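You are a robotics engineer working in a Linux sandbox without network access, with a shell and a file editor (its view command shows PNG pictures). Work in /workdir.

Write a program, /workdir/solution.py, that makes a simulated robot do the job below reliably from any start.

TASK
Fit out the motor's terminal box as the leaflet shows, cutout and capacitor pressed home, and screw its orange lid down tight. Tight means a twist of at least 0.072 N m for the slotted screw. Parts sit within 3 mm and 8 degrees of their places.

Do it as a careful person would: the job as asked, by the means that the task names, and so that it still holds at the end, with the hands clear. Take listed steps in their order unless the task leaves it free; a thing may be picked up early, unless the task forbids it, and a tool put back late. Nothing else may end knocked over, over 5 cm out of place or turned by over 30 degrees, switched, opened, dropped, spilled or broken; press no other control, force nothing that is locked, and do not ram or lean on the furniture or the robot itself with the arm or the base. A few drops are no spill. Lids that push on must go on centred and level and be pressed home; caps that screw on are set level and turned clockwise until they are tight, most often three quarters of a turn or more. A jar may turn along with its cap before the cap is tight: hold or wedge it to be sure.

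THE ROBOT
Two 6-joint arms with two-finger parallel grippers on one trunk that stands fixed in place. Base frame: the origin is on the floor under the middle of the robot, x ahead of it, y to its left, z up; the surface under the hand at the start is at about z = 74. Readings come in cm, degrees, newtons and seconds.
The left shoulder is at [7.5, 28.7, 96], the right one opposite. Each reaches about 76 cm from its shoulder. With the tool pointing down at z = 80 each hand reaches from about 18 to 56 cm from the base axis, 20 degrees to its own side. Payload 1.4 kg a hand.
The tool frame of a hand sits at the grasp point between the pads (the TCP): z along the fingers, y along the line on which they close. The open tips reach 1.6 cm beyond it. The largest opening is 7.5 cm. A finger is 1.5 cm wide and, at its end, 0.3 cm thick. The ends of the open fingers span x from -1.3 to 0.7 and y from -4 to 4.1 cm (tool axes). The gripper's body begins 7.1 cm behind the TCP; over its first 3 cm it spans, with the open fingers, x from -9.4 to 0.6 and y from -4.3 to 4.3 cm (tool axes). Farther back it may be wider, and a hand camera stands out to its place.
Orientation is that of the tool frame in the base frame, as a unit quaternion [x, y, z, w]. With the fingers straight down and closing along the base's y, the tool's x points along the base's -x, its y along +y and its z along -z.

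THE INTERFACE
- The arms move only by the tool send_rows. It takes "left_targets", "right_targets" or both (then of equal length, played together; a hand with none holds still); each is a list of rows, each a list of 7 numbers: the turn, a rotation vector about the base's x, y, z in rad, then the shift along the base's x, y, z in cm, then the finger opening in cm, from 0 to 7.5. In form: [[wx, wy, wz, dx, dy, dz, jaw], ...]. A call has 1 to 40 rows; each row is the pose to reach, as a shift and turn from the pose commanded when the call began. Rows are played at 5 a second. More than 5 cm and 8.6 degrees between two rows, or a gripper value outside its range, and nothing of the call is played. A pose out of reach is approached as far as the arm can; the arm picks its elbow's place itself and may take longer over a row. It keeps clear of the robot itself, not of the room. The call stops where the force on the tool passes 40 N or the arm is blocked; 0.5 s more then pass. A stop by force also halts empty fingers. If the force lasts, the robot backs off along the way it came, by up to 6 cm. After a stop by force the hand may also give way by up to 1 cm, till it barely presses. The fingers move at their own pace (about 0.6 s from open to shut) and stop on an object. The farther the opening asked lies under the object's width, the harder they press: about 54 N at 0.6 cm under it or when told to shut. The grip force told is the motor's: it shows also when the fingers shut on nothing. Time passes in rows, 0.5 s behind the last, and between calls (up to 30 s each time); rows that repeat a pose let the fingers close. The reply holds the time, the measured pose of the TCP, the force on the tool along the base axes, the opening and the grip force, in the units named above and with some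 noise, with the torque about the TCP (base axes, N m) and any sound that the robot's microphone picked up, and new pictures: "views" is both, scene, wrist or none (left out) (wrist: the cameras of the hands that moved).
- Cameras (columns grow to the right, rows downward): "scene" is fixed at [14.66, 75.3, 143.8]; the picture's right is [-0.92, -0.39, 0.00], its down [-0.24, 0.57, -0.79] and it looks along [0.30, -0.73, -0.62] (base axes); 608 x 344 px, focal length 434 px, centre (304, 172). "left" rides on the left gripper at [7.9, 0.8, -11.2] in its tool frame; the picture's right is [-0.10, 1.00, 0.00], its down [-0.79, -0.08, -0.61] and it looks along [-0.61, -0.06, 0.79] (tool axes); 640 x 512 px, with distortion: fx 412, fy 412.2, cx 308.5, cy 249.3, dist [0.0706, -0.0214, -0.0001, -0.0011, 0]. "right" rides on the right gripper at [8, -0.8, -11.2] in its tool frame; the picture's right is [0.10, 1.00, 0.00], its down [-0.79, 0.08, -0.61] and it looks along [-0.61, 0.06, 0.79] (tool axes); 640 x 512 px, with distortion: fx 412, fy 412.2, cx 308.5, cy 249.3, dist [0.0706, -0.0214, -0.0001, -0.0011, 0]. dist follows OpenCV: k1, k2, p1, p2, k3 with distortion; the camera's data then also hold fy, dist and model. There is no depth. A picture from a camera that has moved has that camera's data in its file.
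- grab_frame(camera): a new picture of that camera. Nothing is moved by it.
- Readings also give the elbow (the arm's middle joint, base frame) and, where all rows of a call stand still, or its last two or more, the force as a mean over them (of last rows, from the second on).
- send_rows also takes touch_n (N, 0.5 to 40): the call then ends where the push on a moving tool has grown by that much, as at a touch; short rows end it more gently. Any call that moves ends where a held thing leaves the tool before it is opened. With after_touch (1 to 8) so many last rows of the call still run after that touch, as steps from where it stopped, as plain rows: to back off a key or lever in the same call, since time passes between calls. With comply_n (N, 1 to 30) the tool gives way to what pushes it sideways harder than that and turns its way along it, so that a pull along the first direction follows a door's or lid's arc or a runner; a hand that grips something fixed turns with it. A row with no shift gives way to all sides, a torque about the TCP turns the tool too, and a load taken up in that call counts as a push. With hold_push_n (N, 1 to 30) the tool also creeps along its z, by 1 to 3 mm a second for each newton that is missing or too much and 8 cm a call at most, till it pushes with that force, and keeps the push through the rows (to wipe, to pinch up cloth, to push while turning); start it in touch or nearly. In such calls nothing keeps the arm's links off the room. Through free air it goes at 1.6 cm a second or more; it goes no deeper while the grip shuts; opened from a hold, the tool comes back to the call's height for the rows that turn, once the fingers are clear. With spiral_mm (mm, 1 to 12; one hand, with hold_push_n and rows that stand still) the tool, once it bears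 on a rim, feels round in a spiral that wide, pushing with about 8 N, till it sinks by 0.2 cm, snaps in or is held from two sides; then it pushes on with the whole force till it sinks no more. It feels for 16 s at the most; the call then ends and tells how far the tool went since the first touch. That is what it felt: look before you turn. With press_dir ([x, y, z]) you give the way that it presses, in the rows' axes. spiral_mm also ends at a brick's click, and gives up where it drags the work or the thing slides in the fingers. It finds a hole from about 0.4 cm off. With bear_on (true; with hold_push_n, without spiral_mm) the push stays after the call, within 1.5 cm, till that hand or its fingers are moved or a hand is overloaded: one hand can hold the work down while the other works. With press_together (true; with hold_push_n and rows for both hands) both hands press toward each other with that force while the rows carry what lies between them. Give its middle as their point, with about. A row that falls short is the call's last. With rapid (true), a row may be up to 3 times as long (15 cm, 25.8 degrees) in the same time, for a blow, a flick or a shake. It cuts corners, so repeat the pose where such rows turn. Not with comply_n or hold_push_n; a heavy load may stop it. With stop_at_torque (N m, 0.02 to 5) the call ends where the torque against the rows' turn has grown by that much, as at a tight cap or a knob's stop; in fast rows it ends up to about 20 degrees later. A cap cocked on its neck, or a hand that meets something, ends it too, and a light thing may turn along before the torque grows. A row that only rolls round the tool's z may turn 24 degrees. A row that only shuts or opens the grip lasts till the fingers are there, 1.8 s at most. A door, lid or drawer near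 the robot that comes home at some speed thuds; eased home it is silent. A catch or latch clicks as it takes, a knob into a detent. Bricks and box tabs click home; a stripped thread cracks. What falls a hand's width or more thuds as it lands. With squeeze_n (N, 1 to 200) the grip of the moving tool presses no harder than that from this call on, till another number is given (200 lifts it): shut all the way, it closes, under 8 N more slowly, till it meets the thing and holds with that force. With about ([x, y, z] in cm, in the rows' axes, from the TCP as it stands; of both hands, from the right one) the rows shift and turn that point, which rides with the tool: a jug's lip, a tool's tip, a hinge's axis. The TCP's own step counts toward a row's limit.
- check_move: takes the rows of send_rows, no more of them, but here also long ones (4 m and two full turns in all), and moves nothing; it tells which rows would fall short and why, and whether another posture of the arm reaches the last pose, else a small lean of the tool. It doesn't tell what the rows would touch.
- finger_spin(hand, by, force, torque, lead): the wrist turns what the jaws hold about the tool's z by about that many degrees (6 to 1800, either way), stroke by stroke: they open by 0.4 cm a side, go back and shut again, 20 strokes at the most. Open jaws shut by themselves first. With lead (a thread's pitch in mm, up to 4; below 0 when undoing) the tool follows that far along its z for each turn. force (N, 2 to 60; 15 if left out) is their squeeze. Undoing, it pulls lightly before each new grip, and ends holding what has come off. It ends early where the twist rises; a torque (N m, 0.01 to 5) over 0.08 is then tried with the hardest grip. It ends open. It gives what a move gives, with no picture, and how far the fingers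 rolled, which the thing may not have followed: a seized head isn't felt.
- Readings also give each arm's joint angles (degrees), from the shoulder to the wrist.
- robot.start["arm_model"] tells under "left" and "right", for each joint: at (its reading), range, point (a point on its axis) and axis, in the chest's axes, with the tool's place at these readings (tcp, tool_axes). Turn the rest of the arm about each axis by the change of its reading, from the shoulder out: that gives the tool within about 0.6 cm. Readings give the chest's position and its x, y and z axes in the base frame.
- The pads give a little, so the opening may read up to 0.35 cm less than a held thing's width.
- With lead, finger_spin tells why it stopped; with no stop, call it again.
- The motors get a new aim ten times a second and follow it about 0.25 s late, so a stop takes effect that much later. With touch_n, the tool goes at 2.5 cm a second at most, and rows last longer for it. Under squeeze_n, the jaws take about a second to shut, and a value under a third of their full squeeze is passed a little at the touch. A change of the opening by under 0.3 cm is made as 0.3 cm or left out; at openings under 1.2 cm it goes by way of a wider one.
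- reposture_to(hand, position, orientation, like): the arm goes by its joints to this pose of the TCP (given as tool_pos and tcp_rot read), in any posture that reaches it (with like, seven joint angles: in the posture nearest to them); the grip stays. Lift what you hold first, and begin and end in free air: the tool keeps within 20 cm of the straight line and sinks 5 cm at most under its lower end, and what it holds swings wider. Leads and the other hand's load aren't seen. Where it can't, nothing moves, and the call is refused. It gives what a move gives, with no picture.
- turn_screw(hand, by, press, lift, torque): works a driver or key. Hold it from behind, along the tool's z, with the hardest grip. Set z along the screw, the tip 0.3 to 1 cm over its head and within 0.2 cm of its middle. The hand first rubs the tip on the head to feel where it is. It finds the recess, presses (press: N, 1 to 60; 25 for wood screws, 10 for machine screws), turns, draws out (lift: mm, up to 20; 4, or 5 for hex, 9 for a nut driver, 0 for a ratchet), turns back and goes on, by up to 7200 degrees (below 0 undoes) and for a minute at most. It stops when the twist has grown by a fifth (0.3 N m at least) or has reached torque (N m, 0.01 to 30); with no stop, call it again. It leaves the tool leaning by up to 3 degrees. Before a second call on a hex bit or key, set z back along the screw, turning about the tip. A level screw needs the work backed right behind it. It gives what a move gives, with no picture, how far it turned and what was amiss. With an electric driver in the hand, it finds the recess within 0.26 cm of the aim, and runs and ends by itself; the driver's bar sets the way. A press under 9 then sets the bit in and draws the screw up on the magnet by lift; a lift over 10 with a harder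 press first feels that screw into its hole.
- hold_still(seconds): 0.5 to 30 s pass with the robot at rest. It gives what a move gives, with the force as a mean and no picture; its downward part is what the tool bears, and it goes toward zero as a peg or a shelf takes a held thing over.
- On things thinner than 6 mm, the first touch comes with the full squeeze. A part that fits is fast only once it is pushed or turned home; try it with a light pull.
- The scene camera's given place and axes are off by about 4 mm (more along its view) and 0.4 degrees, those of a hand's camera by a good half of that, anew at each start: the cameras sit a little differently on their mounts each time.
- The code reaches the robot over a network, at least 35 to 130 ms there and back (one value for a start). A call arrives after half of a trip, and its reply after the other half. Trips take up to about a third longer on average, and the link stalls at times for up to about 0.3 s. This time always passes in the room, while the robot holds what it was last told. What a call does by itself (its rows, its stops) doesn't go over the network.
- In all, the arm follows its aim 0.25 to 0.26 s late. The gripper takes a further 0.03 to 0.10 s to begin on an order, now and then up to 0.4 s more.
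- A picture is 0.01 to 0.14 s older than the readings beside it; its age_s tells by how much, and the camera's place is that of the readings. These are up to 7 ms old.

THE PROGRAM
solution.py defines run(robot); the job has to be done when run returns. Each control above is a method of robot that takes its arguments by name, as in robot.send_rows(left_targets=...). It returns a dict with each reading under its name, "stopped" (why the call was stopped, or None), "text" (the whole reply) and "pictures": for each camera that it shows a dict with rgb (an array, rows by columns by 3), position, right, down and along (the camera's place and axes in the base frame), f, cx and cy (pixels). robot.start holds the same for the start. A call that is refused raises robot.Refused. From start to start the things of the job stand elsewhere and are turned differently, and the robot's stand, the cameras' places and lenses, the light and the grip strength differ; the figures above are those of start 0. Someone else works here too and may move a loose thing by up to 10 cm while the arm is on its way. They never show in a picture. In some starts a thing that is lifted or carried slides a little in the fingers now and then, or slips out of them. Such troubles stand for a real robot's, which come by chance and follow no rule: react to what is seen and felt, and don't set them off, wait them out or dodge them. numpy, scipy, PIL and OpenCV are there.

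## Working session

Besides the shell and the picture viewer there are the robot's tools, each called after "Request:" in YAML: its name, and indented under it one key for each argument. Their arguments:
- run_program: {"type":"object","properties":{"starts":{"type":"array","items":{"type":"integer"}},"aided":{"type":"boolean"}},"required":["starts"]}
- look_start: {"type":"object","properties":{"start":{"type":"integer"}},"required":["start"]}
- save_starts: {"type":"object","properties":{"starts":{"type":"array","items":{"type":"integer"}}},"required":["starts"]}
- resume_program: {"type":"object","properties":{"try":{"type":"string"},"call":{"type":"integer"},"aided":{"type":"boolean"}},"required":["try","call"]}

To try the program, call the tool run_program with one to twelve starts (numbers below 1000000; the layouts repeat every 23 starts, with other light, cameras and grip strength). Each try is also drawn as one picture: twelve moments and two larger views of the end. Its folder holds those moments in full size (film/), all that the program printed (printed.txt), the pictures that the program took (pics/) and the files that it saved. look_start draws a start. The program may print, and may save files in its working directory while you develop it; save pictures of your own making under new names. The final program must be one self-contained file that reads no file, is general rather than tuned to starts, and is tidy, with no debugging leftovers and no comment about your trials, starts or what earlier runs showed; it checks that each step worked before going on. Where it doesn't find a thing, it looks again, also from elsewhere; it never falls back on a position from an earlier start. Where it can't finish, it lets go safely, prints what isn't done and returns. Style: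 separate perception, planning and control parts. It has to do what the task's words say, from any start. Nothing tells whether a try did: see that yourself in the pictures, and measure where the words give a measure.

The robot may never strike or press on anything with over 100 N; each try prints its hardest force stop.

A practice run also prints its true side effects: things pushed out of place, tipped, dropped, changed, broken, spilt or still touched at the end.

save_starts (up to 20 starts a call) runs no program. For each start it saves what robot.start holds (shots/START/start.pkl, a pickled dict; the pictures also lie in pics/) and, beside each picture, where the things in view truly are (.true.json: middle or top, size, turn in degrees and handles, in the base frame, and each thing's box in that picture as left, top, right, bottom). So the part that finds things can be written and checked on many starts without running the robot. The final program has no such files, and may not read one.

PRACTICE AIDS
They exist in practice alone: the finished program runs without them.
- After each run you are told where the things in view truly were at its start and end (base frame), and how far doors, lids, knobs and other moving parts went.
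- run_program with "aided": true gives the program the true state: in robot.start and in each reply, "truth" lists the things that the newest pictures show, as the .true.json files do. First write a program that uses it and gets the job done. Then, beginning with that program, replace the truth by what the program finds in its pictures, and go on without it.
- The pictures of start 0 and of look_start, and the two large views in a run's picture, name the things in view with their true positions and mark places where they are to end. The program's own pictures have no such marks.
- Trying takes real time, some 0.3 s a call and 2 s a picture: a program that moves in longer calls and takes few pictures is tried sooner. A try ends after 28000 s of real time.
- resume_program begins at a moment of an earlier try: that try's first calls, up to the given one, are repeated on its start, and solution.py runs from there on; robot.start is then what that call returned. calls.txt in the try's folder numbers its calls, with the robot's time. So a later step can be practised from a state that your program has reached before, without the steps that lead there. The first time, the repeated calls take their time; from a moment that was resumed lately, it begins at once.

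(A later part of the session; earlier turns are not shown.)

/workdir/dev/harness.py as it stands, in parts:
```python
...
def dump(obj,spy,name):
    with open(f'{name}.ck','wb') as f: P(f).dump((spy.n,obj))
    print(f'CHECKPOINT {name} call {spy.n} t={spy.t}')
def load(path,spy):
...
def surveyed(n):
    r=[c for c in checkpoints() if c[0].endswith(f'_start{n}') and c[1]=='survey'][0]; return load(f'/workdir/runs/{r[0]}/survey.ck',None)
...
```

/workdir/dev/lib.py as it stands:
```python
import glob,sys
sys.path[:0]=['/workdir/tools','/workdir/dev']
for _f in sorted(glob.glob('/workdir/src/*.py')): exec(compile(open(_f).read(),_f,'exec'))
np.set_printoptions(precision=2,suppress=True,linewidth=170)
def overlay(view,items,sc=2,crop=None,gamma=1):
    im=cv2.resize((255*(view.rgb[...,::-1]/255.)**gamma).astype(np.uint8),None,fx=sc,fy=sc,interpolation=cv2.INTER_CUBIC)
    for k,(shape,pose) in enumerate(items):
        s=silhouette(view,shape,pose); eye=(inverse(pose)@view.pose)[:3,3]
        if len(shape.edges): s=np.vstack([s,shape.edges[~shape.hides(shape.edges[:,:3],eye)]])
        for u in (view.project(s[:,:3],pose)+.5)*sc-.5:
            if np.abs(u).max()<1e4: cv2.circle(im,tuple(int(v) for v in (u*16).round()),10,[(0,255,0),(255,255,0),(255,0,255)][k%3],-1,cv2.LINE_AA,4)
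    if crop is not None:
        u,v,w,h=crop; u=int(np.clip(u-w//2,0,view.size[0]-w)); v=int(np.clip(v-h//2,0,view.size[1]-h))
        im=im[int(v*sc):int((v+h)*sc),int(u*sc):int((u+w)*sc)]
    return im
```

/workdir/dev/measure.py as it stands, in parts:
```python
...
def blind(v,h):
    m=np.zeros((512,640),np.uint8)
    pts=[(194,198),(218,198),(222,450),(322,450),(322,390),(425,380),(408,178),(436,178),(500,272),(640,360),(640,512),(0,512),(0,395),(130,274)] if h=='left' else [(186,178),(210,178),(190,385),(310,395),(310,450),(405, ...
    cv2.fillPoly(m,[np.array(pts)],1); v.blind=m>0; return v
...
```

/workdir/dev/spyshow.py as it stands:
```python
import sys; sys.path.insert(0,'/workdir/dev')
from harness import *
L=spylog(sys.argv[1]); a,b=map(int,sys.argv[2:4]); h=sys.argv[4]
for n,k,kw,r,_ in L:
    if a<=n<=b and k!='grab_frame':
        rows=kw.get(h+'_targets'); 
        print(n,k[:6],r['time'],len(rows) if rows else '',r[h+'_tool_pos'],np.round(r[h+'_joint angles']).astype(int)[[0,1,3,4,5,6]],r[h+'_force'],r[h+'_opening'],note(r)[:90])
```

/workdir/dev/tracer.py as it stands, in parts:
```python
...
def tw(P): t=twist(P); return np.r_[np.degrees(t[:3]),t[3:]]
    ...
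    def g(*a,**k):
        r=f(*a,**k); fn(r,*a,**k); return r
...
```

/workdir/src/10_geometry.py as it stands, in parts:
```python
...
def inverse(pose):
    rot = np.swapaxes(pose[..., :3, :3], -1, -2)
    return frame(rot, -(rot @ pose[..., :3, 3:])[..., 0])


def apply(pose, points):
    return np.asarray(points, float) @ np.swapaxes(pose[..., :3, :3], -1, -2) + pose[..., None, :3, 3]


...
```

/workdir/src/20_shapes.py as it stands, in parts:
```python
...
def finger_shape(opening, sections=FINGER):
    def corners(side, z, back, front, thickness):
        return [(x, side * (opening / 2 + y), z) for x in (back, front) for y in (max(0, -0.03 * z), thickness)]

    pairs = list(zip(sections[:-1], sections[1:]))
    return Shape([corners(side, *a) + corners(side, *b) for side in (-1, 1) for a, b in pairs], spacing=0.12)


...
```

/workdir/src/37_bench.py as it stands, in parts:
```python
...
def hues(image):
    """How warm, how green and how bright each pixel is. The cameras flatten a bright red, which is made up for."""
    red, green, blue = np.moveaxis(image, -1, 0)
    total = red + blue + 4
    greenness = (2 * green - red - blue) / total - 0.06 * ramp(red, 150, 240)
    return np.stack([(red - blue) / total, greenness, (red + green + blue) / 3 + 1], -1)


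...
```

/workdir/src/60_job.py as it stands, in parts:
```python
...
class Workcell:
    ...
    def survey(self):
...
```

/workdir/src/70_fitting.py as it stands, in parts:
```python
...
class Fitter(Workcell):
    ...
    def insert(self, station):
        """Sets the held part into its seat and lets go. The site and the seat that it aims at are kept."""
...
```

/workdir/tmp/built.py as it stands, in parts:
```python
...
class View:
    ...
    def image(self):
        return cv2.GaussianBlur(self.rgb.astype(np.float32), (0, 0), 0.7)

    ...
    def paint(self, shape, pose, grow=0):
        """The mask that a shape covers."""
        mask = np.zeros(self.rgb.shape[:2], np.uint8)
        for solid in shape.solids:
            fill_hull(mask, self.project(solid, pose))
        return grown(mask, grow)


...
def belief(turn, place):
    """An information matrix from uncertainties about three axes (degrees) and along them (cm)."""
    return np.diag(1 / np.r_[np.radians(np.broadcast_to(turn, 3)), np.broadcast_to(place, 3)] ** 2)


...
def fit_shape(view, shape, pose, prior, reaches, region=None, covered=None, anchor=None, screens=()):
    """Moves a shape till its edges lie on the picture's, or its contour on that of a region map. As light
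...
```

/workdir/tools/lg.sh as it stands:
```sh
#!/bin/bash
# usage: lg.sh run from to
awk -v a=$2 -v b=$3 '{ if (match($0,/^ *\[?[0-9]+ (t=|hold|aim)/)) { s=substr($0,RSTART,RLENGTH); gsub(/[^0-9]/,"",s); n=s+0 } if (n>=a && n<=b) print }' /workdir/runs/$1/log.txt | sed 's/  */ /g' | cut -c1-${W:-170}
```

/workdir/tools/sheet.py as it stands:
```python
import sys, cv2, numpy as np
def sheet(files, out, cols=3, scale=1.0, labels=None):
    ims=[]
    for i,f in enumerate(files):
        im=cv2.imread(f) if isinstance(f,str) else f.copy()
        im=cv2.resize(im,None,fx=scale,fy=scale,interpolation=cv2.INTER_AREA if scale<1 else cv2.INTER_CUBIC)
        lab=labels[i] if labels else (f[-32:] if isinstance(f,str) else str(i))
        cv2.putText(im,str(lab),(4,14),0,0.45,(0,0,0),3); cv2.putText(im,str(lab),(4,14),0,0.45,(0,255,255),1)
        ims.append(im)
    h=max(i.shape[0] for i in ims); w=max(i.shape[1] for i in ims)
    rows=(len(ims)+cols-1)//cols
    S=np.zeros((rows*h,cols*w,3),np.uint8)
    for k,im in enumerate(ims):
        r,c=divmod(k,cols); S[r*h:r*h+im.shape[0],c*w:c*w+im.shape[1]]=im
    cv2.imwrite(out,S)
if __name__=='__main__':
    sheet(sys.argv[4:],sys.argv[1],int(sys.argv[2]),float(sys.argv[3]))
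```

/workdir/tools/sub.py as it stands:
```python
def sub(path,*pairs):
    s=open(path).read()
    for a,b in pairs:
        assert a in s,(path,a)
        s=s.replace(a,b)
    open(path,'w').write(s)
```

View /workdir/tmp/a.png

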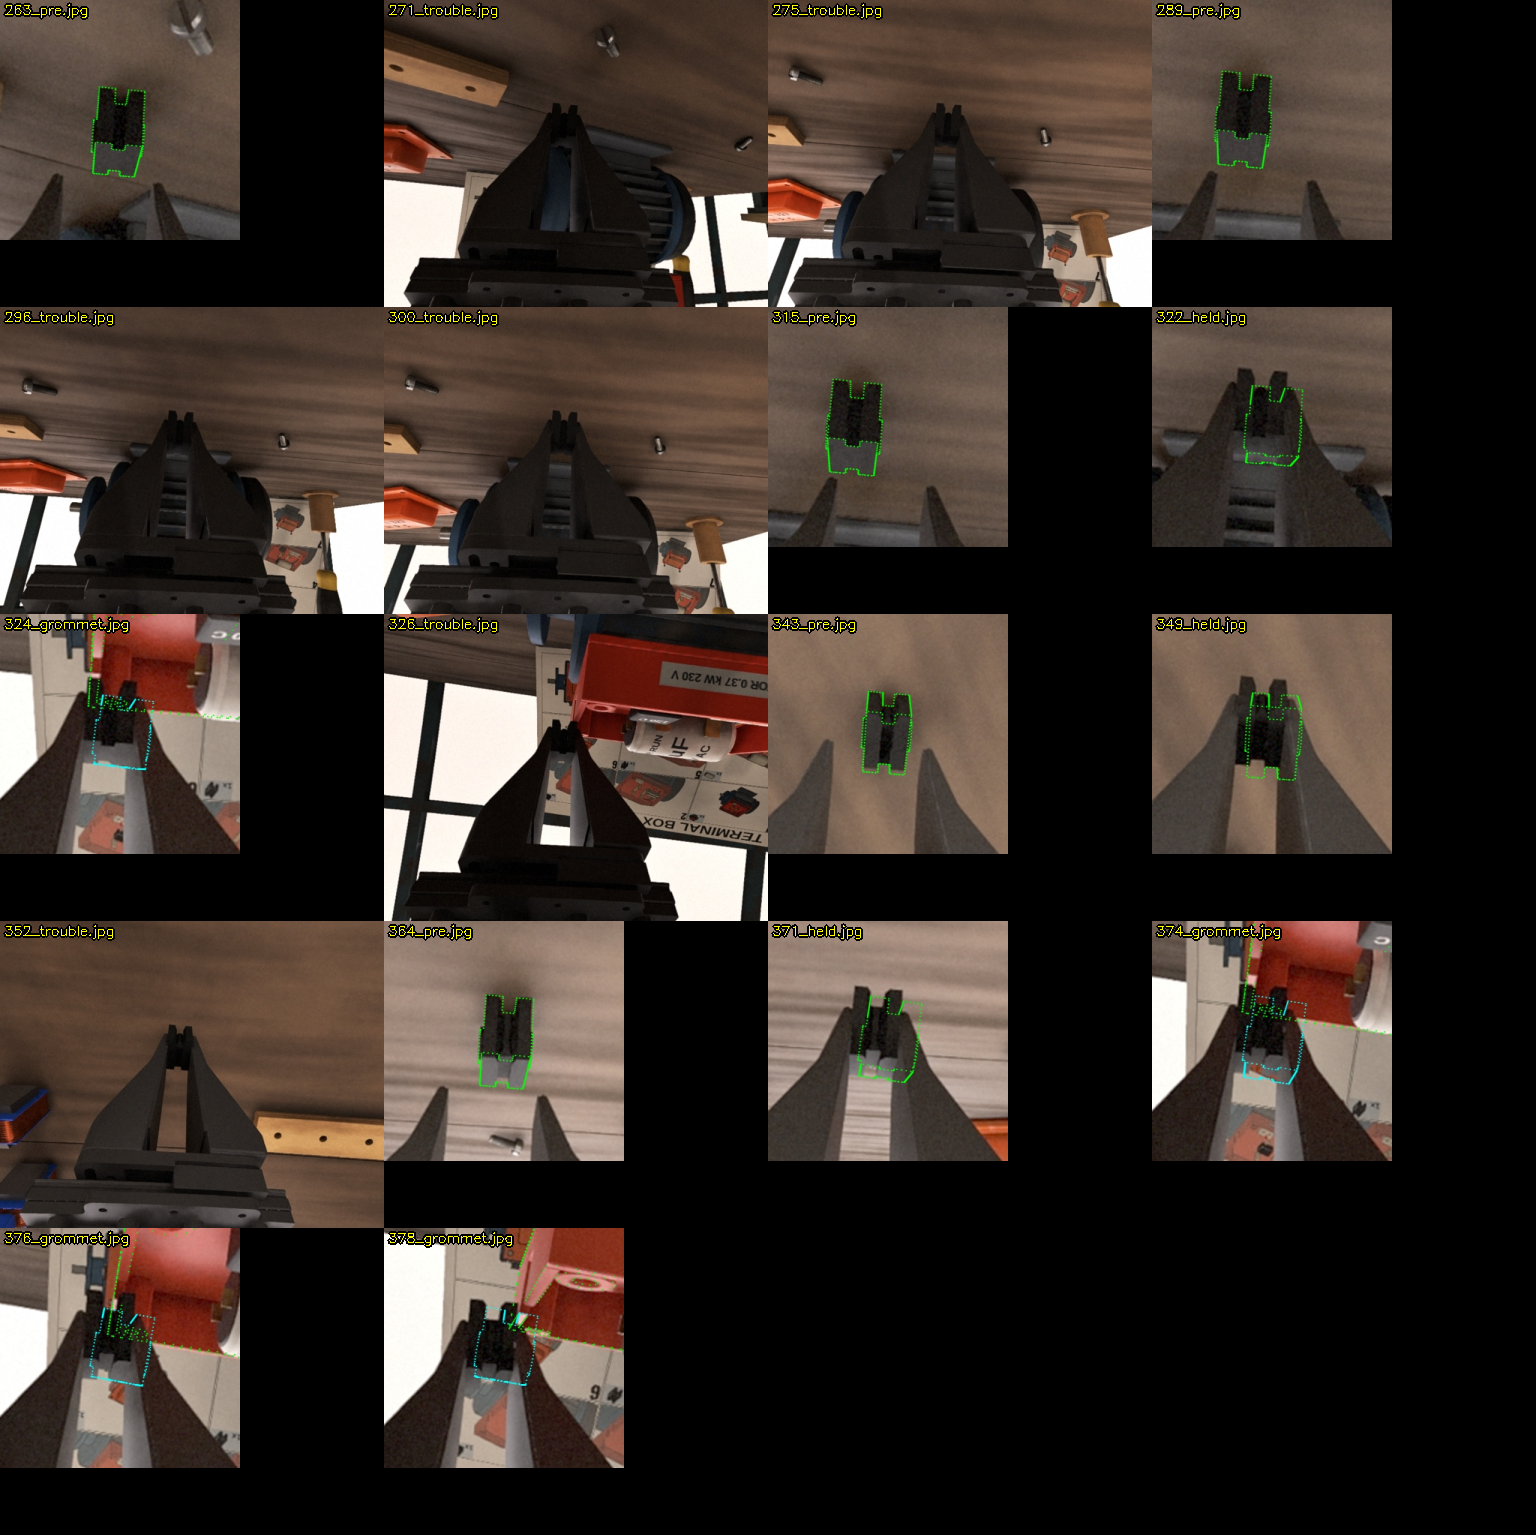

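```bash
cd /workdir/dev && grep -n "def find_mount" -B2 -A32 ../src/*.py | cut -d- -f3- ; cat mounts.py; grep -n "def fit_shape" -A48 ../src/30_vision.py | cut -d- -f2-
```

```text
../src/35_finding.py:11:def find_mount(views):
    """Where the camera truly sits on its hand, from the outline of the open fingers in several pictures."""
    view = copy.copy(views[0])
    view.pose, view.blind = CAMERA_MOUNT[view.hand], np.zeros_like(view.blind)
    view.blind[330:] = True
    brightest = np.sort([v.image.mean(2) for v in views], axis=0)[-2:].mean(0)
    darkness = (-np.log(brightest + 12) / 4).astype(np.float32)
    fit = fit_shape(view, finger_shape(FULL_OPENING), np.eye(4), belief(0.15, 0.3), (16, 12, 8, 5, 3, 2, 2), darkness)
    return inverse(fit.pose) @ view.pose if fit.share > 0.6 else view.pose


def locate_box(view, guess):
    rough = fit_shape(view, BOX, guess, belief(3, 2), (16, 10, 6, 4), redness(view))
    return fit_shape(view, BOX, rough.pose, belief(3, 2), (4, 3, 2, 2))


def socket_whiteness(view, box):
    """How much less red the picture is at the white socket than at the place opposite to it."""
    places = SOCKET + [(x, y, 0) for x in (-0.5, 0.5) for y in (-0.6, 0, 0.6)]
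    pixels = np.array([view.project(places * (side, side, 1), box) for side in (1, -1)])
    blue = np.where(view.sees(pixels), sample(view.image, pixels)[..., 2], 0).mean(1)
    return (blue[0] - blue[1]) / (blue.sum() + 30)


def search_box(view, most_orange=0.3):
    """The score and the pose of the best match of the red box anywhere in a picture, but for a half turn."""
    red, green, blue = np.moveaxis(view.image, 2, 0)
    orange = (green - blue) / np.maximum(red - blue, 1)
    region = redness(view) * np.clip((most_orange - orange) / 0.06, 0, 1) * ~view.blind
    vote = np.where(view.blind, 0, 2 * region - 1).astype(np.float32)
    count, labels, stats, centres = cv2.connectedComponentsWithStats(grown(grown(region > 0.5, 3), -3).astype(np.uint8))
    best = (0.0, None)
    for label in range(1, count):
from lib import *
import pickle
from sheet import sheet
def pose_of(r,h): return frame(Rotation.from_quat(r[h+'_tcp_rot']).as_matrix(),r[h+'_tool_pos'])
ims=[]
for h in HANDS:
    A=[]
    for s in range(23):
        st=pickle.load(open(f'/workdir/shots/{s}/start.pkl','rb'))
        p=st['pictures'][h]; v=View(p); M=inverse(pose_of(st,h))@v.pose
        A.append(np.r_[np.degrees(log_rot(M[:3,:3])),M[:3,3],v.focal,v.centre,v.dist[:2],st[h+'_opening']])
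        if s<6: ims.append(cv2.resize(v.rgb[150:290,130:490,::-1],None,fx=1.4,fy=1.4))
    A=np.array(A); print(h,A.mean(0),'\n',A.std(0))
sheet(ims,'/workdir/tmp/a.png',3,1,['']*12)
print([ (st['chest position'],st['chest axes']) for st in [pickle.load(open(f'/workdir/shots/{s}/start.pkl','rb')) for s in range(0,23,6)]])
163:def fit_shape(view, shape, pose, prior, reaches, region=None, covered=None, anchor=None, screens=()):
    """Moves a shape till its edges lie on the picture's, or its contour on that of a region map. As light
    spills over a contour, this may lie a fraction of a pixel too far in or out all round."""
    anchor = pose if anchor is None else anchor
    image = view.image if region is None else region
    result = Fit(pose)
    for reach in reaches:
        samples, contour = visible_edges(view, shape, pose, region is None, screens)
        pixels, normals = pixels_and_normals(view, samples, pose)
        usable = view.sees(pixels)
        if covered is not None:
            usable &= ~view.lookup(covered, pixels)
        if usable.sum() < 8:
            return Fit(pose)
        points, contour, pixels, normals = samples[usable, :3], contour[usable], pixels[usable], normals[usable]
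        offset, strength = find_edges(image, pixels, normals, reach)
        found, scale = pixels + offset[:, None] * normals, max(0.5, reach / 4)
        for _ in range(4):
            now = view.project(points, pose)
            miss = np.sum((found - now) * normals, 1)
            nudged = [view.project(points, pose @ from_twist(step)) for step in 1e-3 * np.eye(6)]
            slope = np.stack([np.sum((n - now) * normals, 1) for n in nudged], 1) * 1e3
            weight = (strength > 5) * np.minimum(strength / 15, 1) / (1 + (miss / scale) ** 2) / (2 * scale) ** 2
            spill = weight * contour / np.sqrt(weight @ contour + 1 / 0.25**2)
            information = slope.T @ (slope * weight[:, None]) - np.outer(spill @ slope, spill @ slope)
            pull = slope.T @ (weight * miss - spill * (spill @ miss)) - prior @ twist(inverse(anchor) @ pose)
            pose = pose @ from_twist(np.linalg.solve(information + prior, pull))
        good = (strength > 5) & (np.abs(miss) < 2 * scale)
        result = Fit(pose, information, good.mean(), int(good.sum()))
    return result


def redness(view):
    """A soft map of the box's red and the lid's orange."""
    red, green, blue = np.moveaxis(view.image, 2, 0)
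    return np.clip(((red - (green + blue) / 2) / (red + 15) - 0.33) / 0.12, 0, 1)


def moved_in_picture(view, pose, pixels):
    """A pose moved across the line of sight by so many pixels."""
    here = view.project(pose[None, :3, 3])
    before, after = view.rays(np.vstack([here, here + pixels]))
    return frame(pose[:3, :3], pose[:3, 3] + (after - before) * np.linalg.norm(pose[:3, 3] - view.pose[:3, 3]))


@functools.lru_cache(maxsize=2)
def edge_maps(view):
    """For eight directions of the normal, how clear an edge there is near each pixel of a half-sized picture."""
    small = cv2.resize(view.image, None, fx=0.5, fy=0.5, interpolation=cv2.INTER_AREA)
```

```bash
cd /workdir/dev && cat > t47.py <<'E'
from harness import *
from tracer import tw
import glob
for p in sorted(glob.glob('/workdir/runs/0[78][0-9]_start*/s1.ck')):
    try: c=load(p,None)
    except Exception as e: continue
    s=p.split('/')[-2]
    o=[]
    for h in c.hands.values():
        d=inverse(h.mount@inverse(CAMERA_MOUNT[h.name]))
        o.append(apply(d,[TIP_Z*Z])[0]-TIP_Z*Z)
    if min(np.abs(x).max() for x in o)<1e-6 or max(np.abs(x).max() for x in o)>0.42: print(s,*[x.round(2) for x in o])
    elif s[:3]=='086': print('  ',s,*[x.round(2) for x in o])
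E
python t47.py; cat > t48.py <<'E'
from harness import *
from tracer import tw
import sys
c=surveyed(int(sys.argv[1])); ims=[]
for h in c.hands.values():
    views=[v for v in c.views if v.hand==h.name][-12:]
    view=copy.copy(views[0]); view.pose,view.blind=CAMERA_MOUNT[view.hand],np.zeros_like(view.blind); view.blind[330:]=True
    brightest=np.sort([v.image.mean(2) for v in views],axis=0)[-2:].mean(0)
    darkness=(-np.log(brightest+12)/4).astype(np.float32)
    fit=fit_shape(view,finger_shape(FULL_OPENING),np.eye(4),belief(0.15,0.3),(16,12,8,5,3,2,2),darkness)
    print(h.name,len(views),[v.opening for v in views],fit.share,fit.count,tw(fit.pose))
    view.rgb=np.repeat(np.clip(brightest,0,255).astype(np.uint8)[...,None],3,2)
    ims.append(overlay(view,[(finger_shape(FULL_OPENING),fit.pose)],2,(308,270,460,200),.65))
cv2.imwrite('/workdir/tmp/a.png',np.vstack(ims))
E
python t48.py 180
```

```text
070_start100 [ 0.1  -0.27 -0.44] [ 0.16  0.02 -0.3 ]
070_start74 [-0.02  0.3   0.51] [ 0.01 -0.15  0.3 ]
070_start87 [ 0.11 -0.23  0.06] [ 0.  0. -0.]
070_start91 [0.01 0.   0.34] [ 0.14  0.29 -0.47]
074_start103 [ 0.  0. -0.] [-0.21 -0.16  0.15]
074_start114 [ 0.  0. -0.] [-0.19  0.25  0.15]
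074_start92 [ 0.36 -0.01 -0.26] [ 0.47 -0.27 -0.24]
074_start93 [ 0.  0. -0.] [-0.29  0.08  0.39]
074_start95 [ 0.13  0.14 -0.68] [ 0.1  -0.23  0.02]
074_start99 [ 0.12 -0.06 -0.16] [ 0.  0. -0.]
075_start126 [ 0.  0. -0.] [ 0.01 -0.01 -0.19]
075_start135 [ 0.06  0.04 -0.08] [ 0.  0. -0.]
075_start137 [ 0.  0. -0.] [ 0.09 -0.03  0.04]
076_start150 [ 0.  0. -0.] [ 0.  0. -0.]
077_start140 [ 0.05 -0.05  0.05] [ 0.  0. -0.]
077_start149 [-0.3  -0.06  0.52] [-0.17  0.16  0.04]
077_start156 [ 0.08  0.16 -0.19] [-0.57 -0.08  0.47]
077_start157 [ 0.27 -0.04  0.04] [ 0.  0. -0.]
085_start164 [ 0.08 -0.17  0.04] [ 0.  0. -0.]
085_start168 [ 0.05 -0.11  0.14] [ 0.  0. -0.]
085_start172 [-0.13 -0.12  0.39] [ 0.43 -0.1  -0.35]
   086_start173 [ 0.12  0.04 -0.02] [-0.04 -0.08  0.13]
   086_start174 [ 0.04 -0.    0.21] [0.37 0.15 0.13]
   086_start175 [ 0.04 -0.12  0.38] [ 0.07  0.11 -0.21]
   086_start176 [ 0.28  0.   -0.31] [ 0.15 -0.12 -0.2 ]
086_start177 [-0.25 -0.38  0.41] [-0.54  0.21  0.43]
   086_start178 [-0.26 -0.01 -0.2 ] [-0.3  -0.1   0.04]
086_start179 [-0.33  0.1  -0.01] [ 0.2  -0.1  -0.57]
086_start180 [ 0.11  0.22 -0.18] [ 0.  0. -0.]
   086_start181 [ 0.08 -0.06 -0.13] [-0.16  0.06  0.27]
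086_start182 [ 0.39 -0.1  -0.56] [ 0.23 -0.05 -0.23]
   086_start183 [ 0.08 -0.05 -0.03] [ 0.25 -0.15 -0.09]
   086_start184 [ 0.24  0.31 -0.28] [ 0.21 -0.1   0.05]
left 12 [7.5, 7.5, 7.5, 7.5, 7.5, 7.5, 7.5, 7.5, 7.5, 7.5, 7.5, 7.5] 0.9073170731707317 186 [ 0.18  0.08 -0.12  0.11  0.22 -0.18]
right 10 [7.5, 7.5, 7.5, 7.5, 7.5, 7.5, 7.5, 7.5, 7.5, 7.5] 0.5887850467289719 126 [ 0.03  0.07 -0.04  0.15 -0.42  0.07]
```

View /workdir/tmp/a.png

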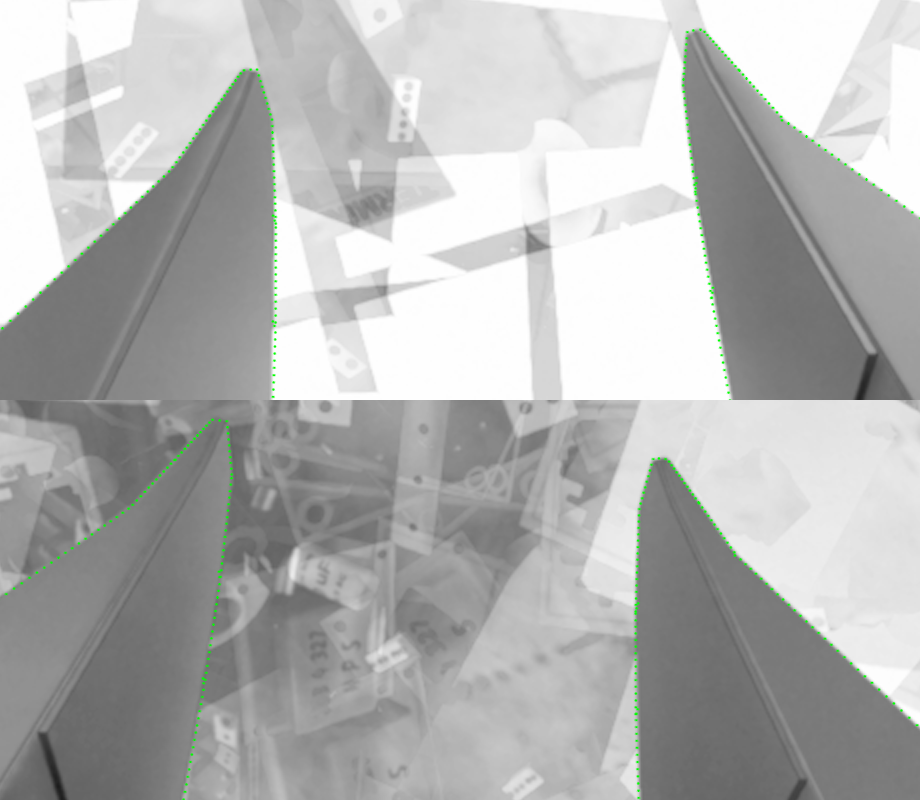

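```bash
cd /workdir/dev && sed -n 1,162p ../src/30_vision.py
```

```text
# ======================================================================================
# Perception: pictures, and fitting shapes to them.
# ======================================================================================


class View:
    """A picture with the camera's pose in the base frame and a mask of what the own hand hides."""

    def __init__(self, picture):
        self.rgb = np.ascontiguousarray(picture["rgb"])
        self.size = np.array(self.rgb.shape[1::-1])
        self.focal = np.array([picture["f"], picture.get("fy", picture["f"])], float)
        self.centre = np.array([picture["cx"], picture["cy"]], float)
        self.dist = np.array(picture.get("dist", np.zeros(5)), float)
        axes = np.array([picture["right"], picture["down"], picture["along"]], float).T
        self.pose = frame(nearest_rotation(axes), picture["position"])
        self.blind = np.zeros(self.rgb.shape[:2], bool)

    @property
    @functools.lru_cache(maxsize=3)
    def image(self):
        return cv2.GaussianBlur(self.rgb.astype(np.float32), (0, 0), 0.7)

    def lens(self, local):
        """Pixels of points given in the camera's frame."""
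        xy = np.clip(local[..., :2] / np.maximum(local[..., 2:], 0.5), -1.6, 1.6)
        x, y = xy[..., 0], xy[..., 1]
        k1, k2, p1, p2, k3 = self.dist
        r2 = x * x + y * y
        radial = 1 + r2 * (k1 + r2 * (k2 + r2 * k3))
        bent = [x * radial + 2 * p1 * x * y + p2 * (r2 + 2 * x * x), y * radial + p1 * (r2 + 2 * y * y) + 2 * p2 * x * y]
        return np.stack(bent, -1) * self.focal + self.centre

    def project(self, points, pose=np.eye(4)):
        return self.lens(apply(inverse(self.pose) @ pose, points))

    def rays(self, pixels):
        pixels = np.asarray(pixels, float).reshape(-1, 2)
        local = np.c_[(pixels - self.centre) / self.focal, np.ones(len(pixels))]
        for _ in range(5):
            local[:, :2] += (pixels - self.lens(local)) / self.focal
        return unit(local @ self.pose[:3, :3].T)

    def on_level(self, pixels, z):
        rays = self.rays(pixels)
        return self.pose[:3, 3] + rays * (z - self.pose[2, 3]) / np.minimum(rays[:, 2:], -1e-3)

    def inside(self, pixels, border=3):
        return np.all((pixels > border) & (pixels < self.size - 1 - border), axis=-1)

    def lookup(self, mask, pixels):
        at = np.clip(np.round(pixels).astype(int), 0, self.size - 1)
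        return mask[at[..., 1], at[..., 0]]

    def sees(self, pixels, border=3):
        return self.inside(pixels, border) & ~self.lookup(self.blind, pixels)

    def paint(self, shape, pose, grow=0):
        """The mask that a shape covers."""
        mask = np.zeros(self.rgb.shape[:2], np.uint8)
        for solid in shape.solids:
            fill_hull(mask, self.project(solid, pose))
        return grown(mask, grow)


def fill_hull(mask, pixels):
    hull = cv2.convexHull(pixels.astype(np.float32))
    cv2.fillConvexPoly(mask, np.round(hull * 16).astype(np.int32), 1, shift=4)


def grown(mask, pixels):
    """A mask widened by so many pixels, or narrowed if the number is negative."""
    if pixels == 0:
        return mask > 0
    disc = cv2.getStructuringElement(cv2.MORPH_ELLIPSE, (2 * abs(pixels) + 1,) * 2)
    return (cv2.dilate if pixels > 0 else cv2.erode)(mask.astype(np.uint8), disc) > 0


def sample(image, pixels):
    at = np.asarray(pixels, np.float32)
    return cv2.remap(image, at[..., 0], at[..., 1], cv2.INTER_LINEAR, borderMode=cv2.BORDER_REPLICATE)


def silhouette(view, shape, pose):
    """Samples of the shape's outer contour, directed so that their normals point outwards."""
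    hulls, samples = [], []
    for solid in shape.solids:
        flat = view.project(solid, pose)
        order = cv2.convexHull(flat.astype(np.float32), returnPoints=False).ravel()
        hulls.append(flat[order])
        loop = solid[np.r_[order, order[0]]]
        steps = np.diff(loop, axis=0)
        ends = np.r_[0, np.cumsum(np.linalg.norm(steps, axis=1))]
        at = np.arange(shape.spacing / 2, ends[-1], shape.spacing)
        side = np.searchsorted(ends, at) - 1
        along = unit(steps[side])
        samples.append(np.c_[loop[side] + along * (at - ends[side])[:, None], along])
    samples = np.vstack(samples)
    pixels, normals = pixels_and_normals(view, samples, pose)
    probe = pixels + 1.5 * normals
    free = np.ones(len(samples), bool)
    for hull in hulls:
        steps = np.roll(hull, -1, 0) - hull
        offset = probe[:, None] - hull
        free &= (steps[:, 0] * offset[..., 1] - steps[:, 1] * offset[..., 0]).min(1) < 0
    return samples[free]


def pixels_and_normals(view, samples, pose):
    pixels = view.project(samples[:, :3], pose)
    along = unit(view.project(samples[:, :3] + 0.01 * samples[:, 3:], pose) - pixels)
    return pixels, along[:, ::-1] * (1, -1)


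def find_edges(image, pixels, normals, reach):
    """Offset and strength of the best edge on each normal: any in a colour image, a falling one in a map."""
    steps = np.arange(-reach - 1.5, reach + 1.51, 0.5)
    across = pixels[:, None] + steps[None, :, None] * normals[:, None]
    along = (normals[:, ::-1] * (1, -1))[:, None]
    values = sum(sample(image, across + k * along) for k in (-1, 0, 1)) / 3
    change = values[:, :-2] - values[:, 2:]
    if image.ndim == 3:
        slope = np.linalg.norm(change, axis=2) * np.sqrt(90 / np.clip(values.mean((1, 2)), 35, 90))[:, None]
    else:
        slope = 255 * change
    steps = steps[1:-1]
    peak = (slope[:, 1:-1] >= slope[:, :-2]) & (slope[:, 1:-1] > slope[:, 2:])
    merit = np.where(peak, np.sqrt(np.clip(slope[:, 1:-1], 0, 60)) * np.exp(-((steps[1:-1] / reach) ** 2)), 0)
    best, row = merit.argmax(1) + 1, np.arange(len(pixels))
    before, at, after = slope[row, best - 1], slope[row, best], slope[row, best + 1]
    fine = np.clip(0.5 * (before - after) / np.minimum(before - 2 * at + after, -1e-6), -1, 1)
    return steps[best] + 0.5 * fine, np.where(merit.max(1) > 0, at, 0)


class Fit:
    """A shape's pose, with what the picture told about it (an information matrix in the shape's axes)."""

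    def __init__(self, pose, information=np.zeros((6, 6)), share=0.0, count=0):
        self.pose, self.information, self.share, self.count = pose, information, share, count


def belief(turn, place):
    """An information matrix from uncertainties about three axes (degrees) and along them (cm)."""
    return np.diag(1 / np.r_[np.radians(np.broadcast_to(turn, 3)), np.broadcast_to(place, 3)] ** 2)


def visible_edges(view, shape, pose, inner, screens):
    """The samples of a shape's edges that no other shape hides, and which of them are on its contour."""
    samples = silhouette(view, shape, pose)
    contour = len(samples)
    if inner and len(shape.edges):
        eye = (inverse(pose) @ view.pose)[:3, 3]
        samples = np.vstack([samples, shape.edges[~shape.hides(shape.edges[:, :3], eye)]])
    visible = np.ones(len(samples), bool)
    for screen, where in screens:
        into = inverse(where)
        visible &= ~screen.hides(apply(into @ pose, samples[:, :3]), (into @ view.pose)[:3, 3], -0.1)
    return samples[visible], np.flatnonzero(visible) < contour
```

```bash
cd /workdir/dev && cat > t49.py <<'E'
from harness import *
from tracer import tw
import glob,sys
def base(views):
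    view=copy.copy(views[0]); view.pose,view.blind=CAMERA_MOUNT[view.hand],np.zeros_like(view.blind); view.blind[330:]=True
    return view
def A(views):
    brightest=np.sort([v.image.mean(2) for v in views],axis=0)[-2:].mean(0)
    return (-np.log(brightest+12)/4).astype(np.float32)
def C(views):
    warm=np.mean([np.clip(hues(v.image)[...,0],-0.1,0.4) for v in views],0)
    return (A(views)-0.6*warm).astype(np.float32)
def D(views):
    warm=np.mean([np.clip(hues(v.image)[...,0],-0.1,0.4) for v in views],0)
    return (-1.0*warm).astype(np.float32)
def B(views):
    view=base(views); core=(view.paint(finger_shape(FULL_OPENING),np.eye(4),-14)&~view.blind).astype(np.float32)
    out=0
    for v in views:
        h=hues(v.image); f=np.stack([4*h[...,0],np.log(h[...,2]+12)],-1)
        own=np.where(np.arange(640)[None,:,None]<308,np.median(f[:,:308][core[:,:308]>0],0),np.median(f[:,308:][core[:,308:]>0],0))
        out=out+np.minimum(np.linalg.norm(f-own,axis=2),1)
    return (-0.3*out/len(views)).astype(np.float32)
def fit(views,m): return fit_shape(base(views),finger_shape(FULL_OPENING),np.eye(4),belief(0.15,0.3),(16,12,8,5,3,2,2),m(views))
def tip(f): return apply(f.pose,[TIP_Z*Z])[0]-TIP_Z*Z
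if __name__=='__main__':
  rows=[]
  for p in sorted(glob.glob('/workdir/runs/0[78][0-9]_start*/survey.ck')):
    try: c=load(p,None)
    except Exception as e: continue
    for h in c.hands.values():
        views=[v for v in c.views if v.hand==h.name][-12:]
        if len(views)<5: continue
        r=[]
        for m in (A,B,C,D):
            f=fit(views,m); g=fit(views[:5],m)
            r.append([f.share,*tip(f),g.share,*tip(g)])
        rows.append((p.split('/')[-2],h.name,len(views),np.array(r)))
  pickle.dump(rows,open('/workdir/tmp/mounts.pkl','wb'))
  R=np.array([r[3] for r in rows]); print(len(R))
  for k,n in enumerate('ABCD'):
    d=R[:,k,1:4]-R[:,k,5:8]; e=R[:,k,1:4]-np.median(R[:,:3,1:4],1)
    print(n,'share pct',np.percentile(R[:,k,0],[0,5,10,25,50]).round(2),'five',np.percentile(R[:,k,4],[0,5,10,25,50]).round(2),'5-vs-all',np.percentile(np.abs(d),[50,90,99],axis=0).round(2).tolist(),'vs median',np.percentile(np.abs(e),[50,90,100],axis=0).round(2).tolist(),'bias',np.median(R[:,k,1:4]-R[:,0,1:4],0).round(3))
E
time python t49.py
```

```text
147
A share pct [0.29 0.53 0.66 0.81 0.88] five [0.1  0.36 0.46 0.6  0.73] 5-vs-all [[0.01, 0.01, 0.03], [0.07, 0.03, 0.12], [0.5, 0.24, 0.68]] vs median [[0.0, 0.0, 0.0], [0.01, 0.0, 0.01], [0.3, 0.08, 0.44]] bias [0. 0. 0.]
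B share pct [0.27 0.5  0.53 0.59 0.65] five [0.3  0.54 0.58 0.63 0.68] 5-vs-all [[0.01, 0.01, 0.03], [0.06, 0.03, 0.13], [0.52, 0.06, 0.56]] vs median [[0.02, 0.01, 0.05], [0.06, 0.03, 0.12], [0.53, 0.07, 0.67]] bias [-0.02  0.   -0.04]
C share pct [0.49 0.68 0.74 0.84 0.89] five [0.33 0.54 0.63 0.73 0.81] 5-vs-all [[0.01, 0.01, 0.02], [0.04, 0.02, 0.06], [0.07, 0.04, 0.11]] vs median [[0.0, 0.0, 0.0], [0.0, 0.0, 0.01], [0.04, 0.02, 0.09]] bias [-0. -0.  0.]
D share pct [0.01 0.12 0.18 0.29 0.42] five [0.11 0.27 0.33 0.43 0.52] 5-vs-all [[0.04, 0.02, 0.07], [0.12, 0.06, 0.23], [0.27, 0.1, 0.37]] vs median [[0.06, 0.02, 0.11], [0.12, 0.05, 0.27], [0.33, 0.18, 0.51]] bias [-0.01  0.01 -0.07]
real	2m54.899s
user	2m49.836s
sys	0m3.738s
```

```bash
cd /workdir && sed -n 1,22p src/35_finding.py && python - <<'E'
import sys; sys.path.insert(0,'tools')
from sub import sub
sub('src/35_finding.py',
('''    """Where the camera truly sits on its hand, from the outline of the open fingers in several pictures."""''',
'''    """Where the camera truly sits on its hand, from the outline of the open fingers in several pictures. They are
    darker than the brightest things behind them, and greyer than the bench."""'''),
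('''    darkness = (-np.log(brightest + 12) / 4).astype(np.float32)
    fit = fit_shape(view, finger_shape(FULL_OPENING), np.eye(4), belief(0.15, 0.3), (16, 12, 8, 5, 3, 2, 2), darkness)
    return inverse(fit.pose) @ view.pose if fit.share > 0.6 else view.pose
''','''    warmth = np.mean([np.clip(hues(v.image)[..., 0], -0.1, 0.4) for v in views], 0)
    fingers = (-np.log(brightest + 12) / 4 - 0.6 * warmth).astype(np.float32)
    fit = fit_shape(view, finger_shape(FULL_OPENING), np.eye(4), belief(0.15, 0.3), (16, 12, 8, 5, 3, 2, 2), fingers)
    return inverse(fit.pose) @ view.pose if fit.share > 0.25 else view.pose
'''))
E
W=150 tools/lg.sh 086_start184 1190 1260; W=150 tools/lg.sh 086_start184 1340 1385
```

```text
# ======================================================================================
# Perception: calibrating the arms, and finding the box and the parts.
# ======================================================================================

BODY_ROW = 368
ARM_SPREAD = np.r_[np.radians([0.6, 0.6, 0.6, 3.0, 3.0, 3.0]), 0.3, 0.3, 0.2]


def find_mount(views):
    """Where the camera truly sits on its hand, from the outline of the open fingers in several pictures."""
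    view = copy.copy(views[0])
    view.pose, view.blind = CAMERA_MOUNT[view.hand], np.zeros_like(view.blind)
    view.blind[330:] = True
    brightest = np.sort([v.image.mean(2) for v in views], axis=0)[-2:].mean(0)
    darkness = (-np.log(brightest + 12) / 4).astype(np.float32)
    fit = fit_shape(view, finger_shape(FULL_OPENING), np.eye(4), belief(0.15, 0.3), (16, 12, 8, 5, 3, 2, 2), darkness)
    return inverse(fit.pose) @ view.pose if fit.share > 0.6 else view.pose


def locate_box(view, guess):
 1191 hold [-0.09 -0.01 0.14] 0.78 0.86 [1192 t=2500.8] stopped in row 9 (left hand): the torque grew by the amount asked; the commanded pose is now t
[1193 t=2502] TROUBLE stopped in row 9 (left hand): the torque grew by the amount asked; the commanded pose is now the measured one
 -> (35.0, True) [(-0.1, -47), (0.4, -63), (-0.1, -73)]
 1198 hold [-0.05 0.12 0.14] 0.76 0.89 [1199 t=2513.6] stopped in row 10 (left hand): the held thing left the tool; the commanded pose is now the meas
[1200 t=2514] TROUBLE stopped in row 10 (left hand): the held thing left the tool; the commanded pose is now the measured one
 -> (0.0, False) [(-0.1, -47), (0.4, -63), (-0.1, -74)]
 1206 hold [-0.09 -0.07 0.14] 0.76 0.86 [1207 t=2528.5] stopped in row 9 (left hand): the torque grew by the amount asked; the commanded pose is now t
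[1208 t=2529] TROUBLE stopped in row 9 (left hand): the torque grew by the amount asked; the commanded pose is now the measured one
 -> (40.0, True) [(-0.1, -47), (0.4, -63), (-0.1, -75)]
 1213 hold [-0.01 0.08 0.14] 0.76 0.86 [1214 t=2543.0] stopped in row 11 (left hand): the held thing left the tool; the commanded pose is now the meas
[1215 t=2544] TROUBLE stopped in row 11 (left hand): the held thing left the tool; the commanded pose is now the measured one
 -> (0.0, False) [(-0.1, -47), (0.4, -63), (-0.1, -76)]
 1221 hold [-0.08 -0.02 0.11] 0.76 0.88 [1222 t=2558.5] stopped in row 10 (left hand): the torque grew by the amount asked; the commanded pose is now 
[1223 t=2559] TROUBLE stopped in row 10 (left hand): the torque grew by the amount asked; the commanded pose is now the measured one
 -> (45.0, False) [(-0.1, -46), (0.4, -63), (-0.1, -78)]
 1228 hold [-0.04 0.12 0.15] 0.73 0.88 [1229 t=2571.2] stopped in row 10 (left hand): the held thing left the tool; the commanded pose is now the meas
[1230 t=2572] TROUBLE stopped in row 10 (left hand): the held thing left the tool; the commanded pose is now the measured one
 -> (0.0, False) [(-0.1, -46), (0.4, -63), (-0.1, -78)]
 1236 hold [-0.07 0.02 0.13] 0.76 0.90 [1237 t=2587.1] stopped in row 11 (left hand): the held thing left the tool; the commanded pose is now the meas
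[1238 t=2588] TROUBLE stopped in row 11 (left hand): the held thing left the tool; the commanded pose is now the measured one
 -> (0.0, False) [(-0.1, -46), (0.4, -63), (-0.1, -79)]
 1244 hold [-0.06 0.05 0.13] 0.76 0.89 [1245 t=2602.5] stopped in row 11 (left hand): the held thing left the tool; the commanded pose is now the meas
[1246 t=2603] TROUBLE stopped in row 11 (left hand): the held thing left the tool; the commanded pose is now the measured one
 -> (0.0, False) [(-0.1, -46), (0.4, -63), (-0.1, -80)]
 1252 hold [-0.03 0.04 0.15] 0.76 0.87 [1253 t=2617.7] stopped in row 11 (left hand): the held thing left the tool; the commanded pose is now the meas
[1254 t=2618] TROUBLE stopped in row 11 (left hand): the held thing left the tool; the commanded pose is now the measured one
 -> (0.0, False) [(-0.1, -46), (0.4, -63), (-0.1, -80)]
 1260 hold [-0.03 0.14 0.16] 0.73 0.87 [1261 t=2630.3] stopped in row 3 (left hand): the torque grew by the amount asked; the commanded pose is now th
 1345 hold [-0.06 0.02 0.15] 0.76 0.89 [1346 t=2781.1] stopped in row 12 (left hand): the held thing left the tool; the commanded pose is now the meas
[1347 t=2782] TROUBLE stopped in row 12 (left hand): the held thing left the tool; the commanded pose is now the measured one
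 -> (0.0, False) [(-0.1, -46), (0.4, -63), (-0.1, -85)]
 1353 hold [-0.05 0.06 0.14] 0.76 0.89 [1354 t=2793.6] stopped in row 3 (left hand): the torque grew by the amount asked; the commanded pose is now th
[1355 t=2794] TROUBLE stopped in row 3 (left hand): the torque grew by the amount asked; the commanded pose is now the measured one
 -> (5.0, True) [(-0.1, -46), (0.4, -63), (-0.1, -86)]
 1360 hold [-0.06 0.02 0.13] 0.76 0.86 [1361 t=2803.1] stopped in row 3 (left hand): the torque grew by the amount asked; the commanded pose is now th
[1362 t=2804] TROUBLE stopped in row 3 (left hand): the torque grew by the amount asked; the commanded pose is now the measured one
 -> (5.0, True) [(-0.1, -46), (0.4, -63), (-0.1, -86)]
[1369 t=2817] head 0.0939136228229529 [(-4.3, -5.5, -0.1, 0, -46.0), (4.3, -5.5, 0.4, 0, -63.0), (-4.3, 5.5, -0.1, 0, -86.0), (4.3, 5.5, -0.1, 0, 151.
CHECKPOINT s12 call 1369 t=2817.4
[1369 t=2817] ===== tighten the screw in hole 3
[1369 t=2817] STROKES ('right', 50, -50)
 1379 hold [-0.06 0.14 0.08] 0.78 0.79 -> (45.0, False) [(-0.1, -46), (0.4, -63), (-0.1, -86), (-0.1, 151)]
 1385 hold [-0.09 -0.03 0.13] 0.78 0.76 -> (45.0, False) [(-0.1, -46), (0.4, -110), (-0.1, -86), (-0.1, 151)]
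```

```bash
cd /workdir && W=170 tools/lg.sh 086_start176 615 660; echo; W=170 tools/lg.sh 086_start183 355 392; cd dev; python spyshow.py 086_start176 630 640 left | cut -c1-220;  python spyshow.py 086_start183 371 380 right | cut -c1-220
```

```text
[623 t=1130] put down [32.41 11.9 ]
[627 t=1134] PLAN screw [32.27 11.72] rest 0 score 1.00 left final lean 39 cost 15.9 true ([32.6, 12.5, 74.3], 80, 177.0)
 again [-0.3 0.1 -0.01 -0.1 ]
 tips [-0.2 0.09 1.59] lv+0,16/+0,14
 tips [-0.29 0.04 1.57] lv+0,23/+0,18
 [635 t=1153.5] stopped in row 1 (left hand): the force on the tool passed its limit at 40 N (the readings are from after the stop); the commanded pose is now the measure
[636 t=1154] TROUBLE stopped in row 1 (left hand): the force on the tool passed its limit at 40 N (the readings are from after the stop); the commanded pose is now the me
Trying again: stopped in row 1 (left hand): the force on the tool passed its limit at 40 N (the readings are from after the stop); the commanded pose is now the measured 
[643 t=1163] LOST screw [32.35 11.8 ] ([34.0, 16.1, 74.3], 80, 65.0)
[645 t=1167] stock [('screw', [33.0, 16.0])]
[647 t=1169] PLAN screw [33.44 16.52] rest 0 score 0.81 left stop [32.42 12.01] lean 0 cost 19.9 true ([34.0, 16.1, 74.3], 80, 65.0)
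 again [ 0.16 -0.06 -0.07 -0.07]
 tips [-0.21 -0.03 1.07] lv+0,05/+0,05
picked screw left w0.88 lean 0/0 cost 19.9 [-0.26 -0. 1.28] [-0.2 -0.01 1.11] 0.77
 grip change [0. 0. 0.] [ 0.06 -0.01 -0.17] goal

 355 aim [ 0. -0.05 0.4 ] off [ 0.09 -0.17 2.37] site 1.00 part 0.94 [-0.01 1.3 ] (-4.0, -5.6, 1.8, 0, 42.0)
 357 aim [ 0. -0.05 0.4 ] off [-0.08 -0.06 1.12] site 0.98 part 0.96 [-0. 1.3] (-4.2, -5.4, 0.5, 1, 43.0)
 359 aim [ 0. -0.05 0.4 ] off [-0.1 -0.03 1.01] site 0.98 part 0.92 [-0. 1.3] (-4.2, -5.4, 0.4, 0, 44.0)
[364 t=609] seated [-0.93 0.8 0.03 -0.02 0.09 0.09] [(-4.2, -5.4, 0.4, 0, 44.0)]
CHECKPOINT s6 call 364 t=608.8
[364 t=609] ===== set screw 2
[370 t=626] PLAN screw [ 28.51 -37.65] rest 0 score 0.81 right stop [42.52 -6.78] lean 19 cost 14.3 true ([28.6, -38.2, 74.3], 80, -151.0)
 again [ 0.06 0.47 -0.01 -0.11]
 tips [-0.26 -0.01 1.32] lv+0,47/+0,46
 [376 t=643.8] stopped in row 1 (right hand): the force on the tool passed its limit at 40 N (the readings are from after the stop); the commanded pose is now the measure
[377 t=645] TROUBLE stopped in row 1 (right hand): the force on the tool passed its limit at 40 N (the readings are from after the stop); the commanded pose is now the me
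Trying again: stopped in row 1 (right hand): the force on the tool passed its limit at 40 N (the readings are from after the stop); the commanded pose is now the measured
[384 t=654] PLAN screw [ 28.31 -37.77] rest 0 score 0.81 right final lean -44 cost 9.6 true ([28.5, -38.4, 74.3], 80, -134.0)
 again [-0.35 -0.09 -0.04 -0.07]
 tips [ 0.19 -0.42 1.27] lv+0,07/+0,07
 tips [1.11 0.31 1.43] lv+0,96/+0,19
 tips [-0.04 0.08 1.45] lv+0,04/+0,08
 tips [ 0.04 -0.02 1.38] lv+0,04/+0,07
picked screw right w0.88 lean -44/35 cost 9.6 [ 0.06 -0. 1.39] [-0. 0. 1.52] 0.74
 grip change [ 0. -0. 0.] [-0.06 0. 0.13] goal
631 send_r 1147.9 16 [32.13, 11.3, 75.92] [ 51  64  77  72 113 -34] [-2.5, 2.2, 4.9] 2.02 
633 send_r 1152.0 16 [32.28, 11.45, 75.97] [ 50  65  76  73 112 -33] [-1.4, 1.7, 3.1] 2.05 
635 send_r 1153.5 1 [32.29, 11.57, 76.39] [ 50  65  75  74 113 -33] [1.2, -0.5, 0.0] 0.0 stopped in row 1 (left hand): the force on the tool passed its limit at 40 N (the readings
636 repost 1154.2  [32.24, 11.59, 76.37] [ 51  65  75  74 113 -33] [-1.6, 1.9, 1.1] 0.0 
637 send_r 1155.6 4 [32.23, 11.6, 79.08] [ 51  61  76  78 113 -33] [-1.2, 1.4, -0.1] 0.0 
638 send_r 1156.6 2 [32.25, 11.61, 79.09] [ 51  61  76  78 113 -33] [0.0, 0.4, -0.4] 0.0 
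639 send_r 1158.0 1 [32.29, 11.62, 79.33] [ 50  61  75  78 113 -33] [-0.5, -0.4, -0.1] 7.48 
640 send_r 1160.0 7 [32.53, 9.3, 78.72] [ 47  48  87  60 100 -33] [1.5, -1.5, 0.1] 7.48 
371 send_r 635.5 1 [27.77, -35.09, 78.35] [  7  14 144  27 102 -94] [0.4, -0.6, -0.9] 2.11 
372 send_r 638.5 12 [28.65, -37.24, 78.12] [  5  21 138  28 108 -76] [-0.5, 0.4, 0.1] 2.11 
374 send_r 642.6 16 [28.66, -37.7, 76.01] [  5  27 139  22 110 -76] [-2.6, 7.9, 19.4] 2.14 
376 send_r 643.8 1 [27.82, -38.06, 76.52] [  5  27 139  24 112 -76] [0.2, 0.2, -0.3] 0.61 stopped in row 1 (right hand): the force on the tool passed its limit at 40 N (the reading
377 repost 644.6  [27.73, -38.12, 76.51] [  5  27 139  24 112 -76] [-0.1, -0.4, 1.4] 0.61 
378 send_r 645.6 1 [27.77, -38.1, 76.54] [  5  27 139  24 112 -76] [0.3, 0.7, 0.4] 1.41 
379 send_r 647.0 4 [27.69, -38.13, 79.43] [  5  20 138  32 112 -76] [0.4, 0.2, -0.6] 1.41 
380 send_r 648.0 2 [27.7, -38.12, 79.43] [  5  20 138  32 112 -76] [-0.7, -0.4, -0.5] 1.41 
```

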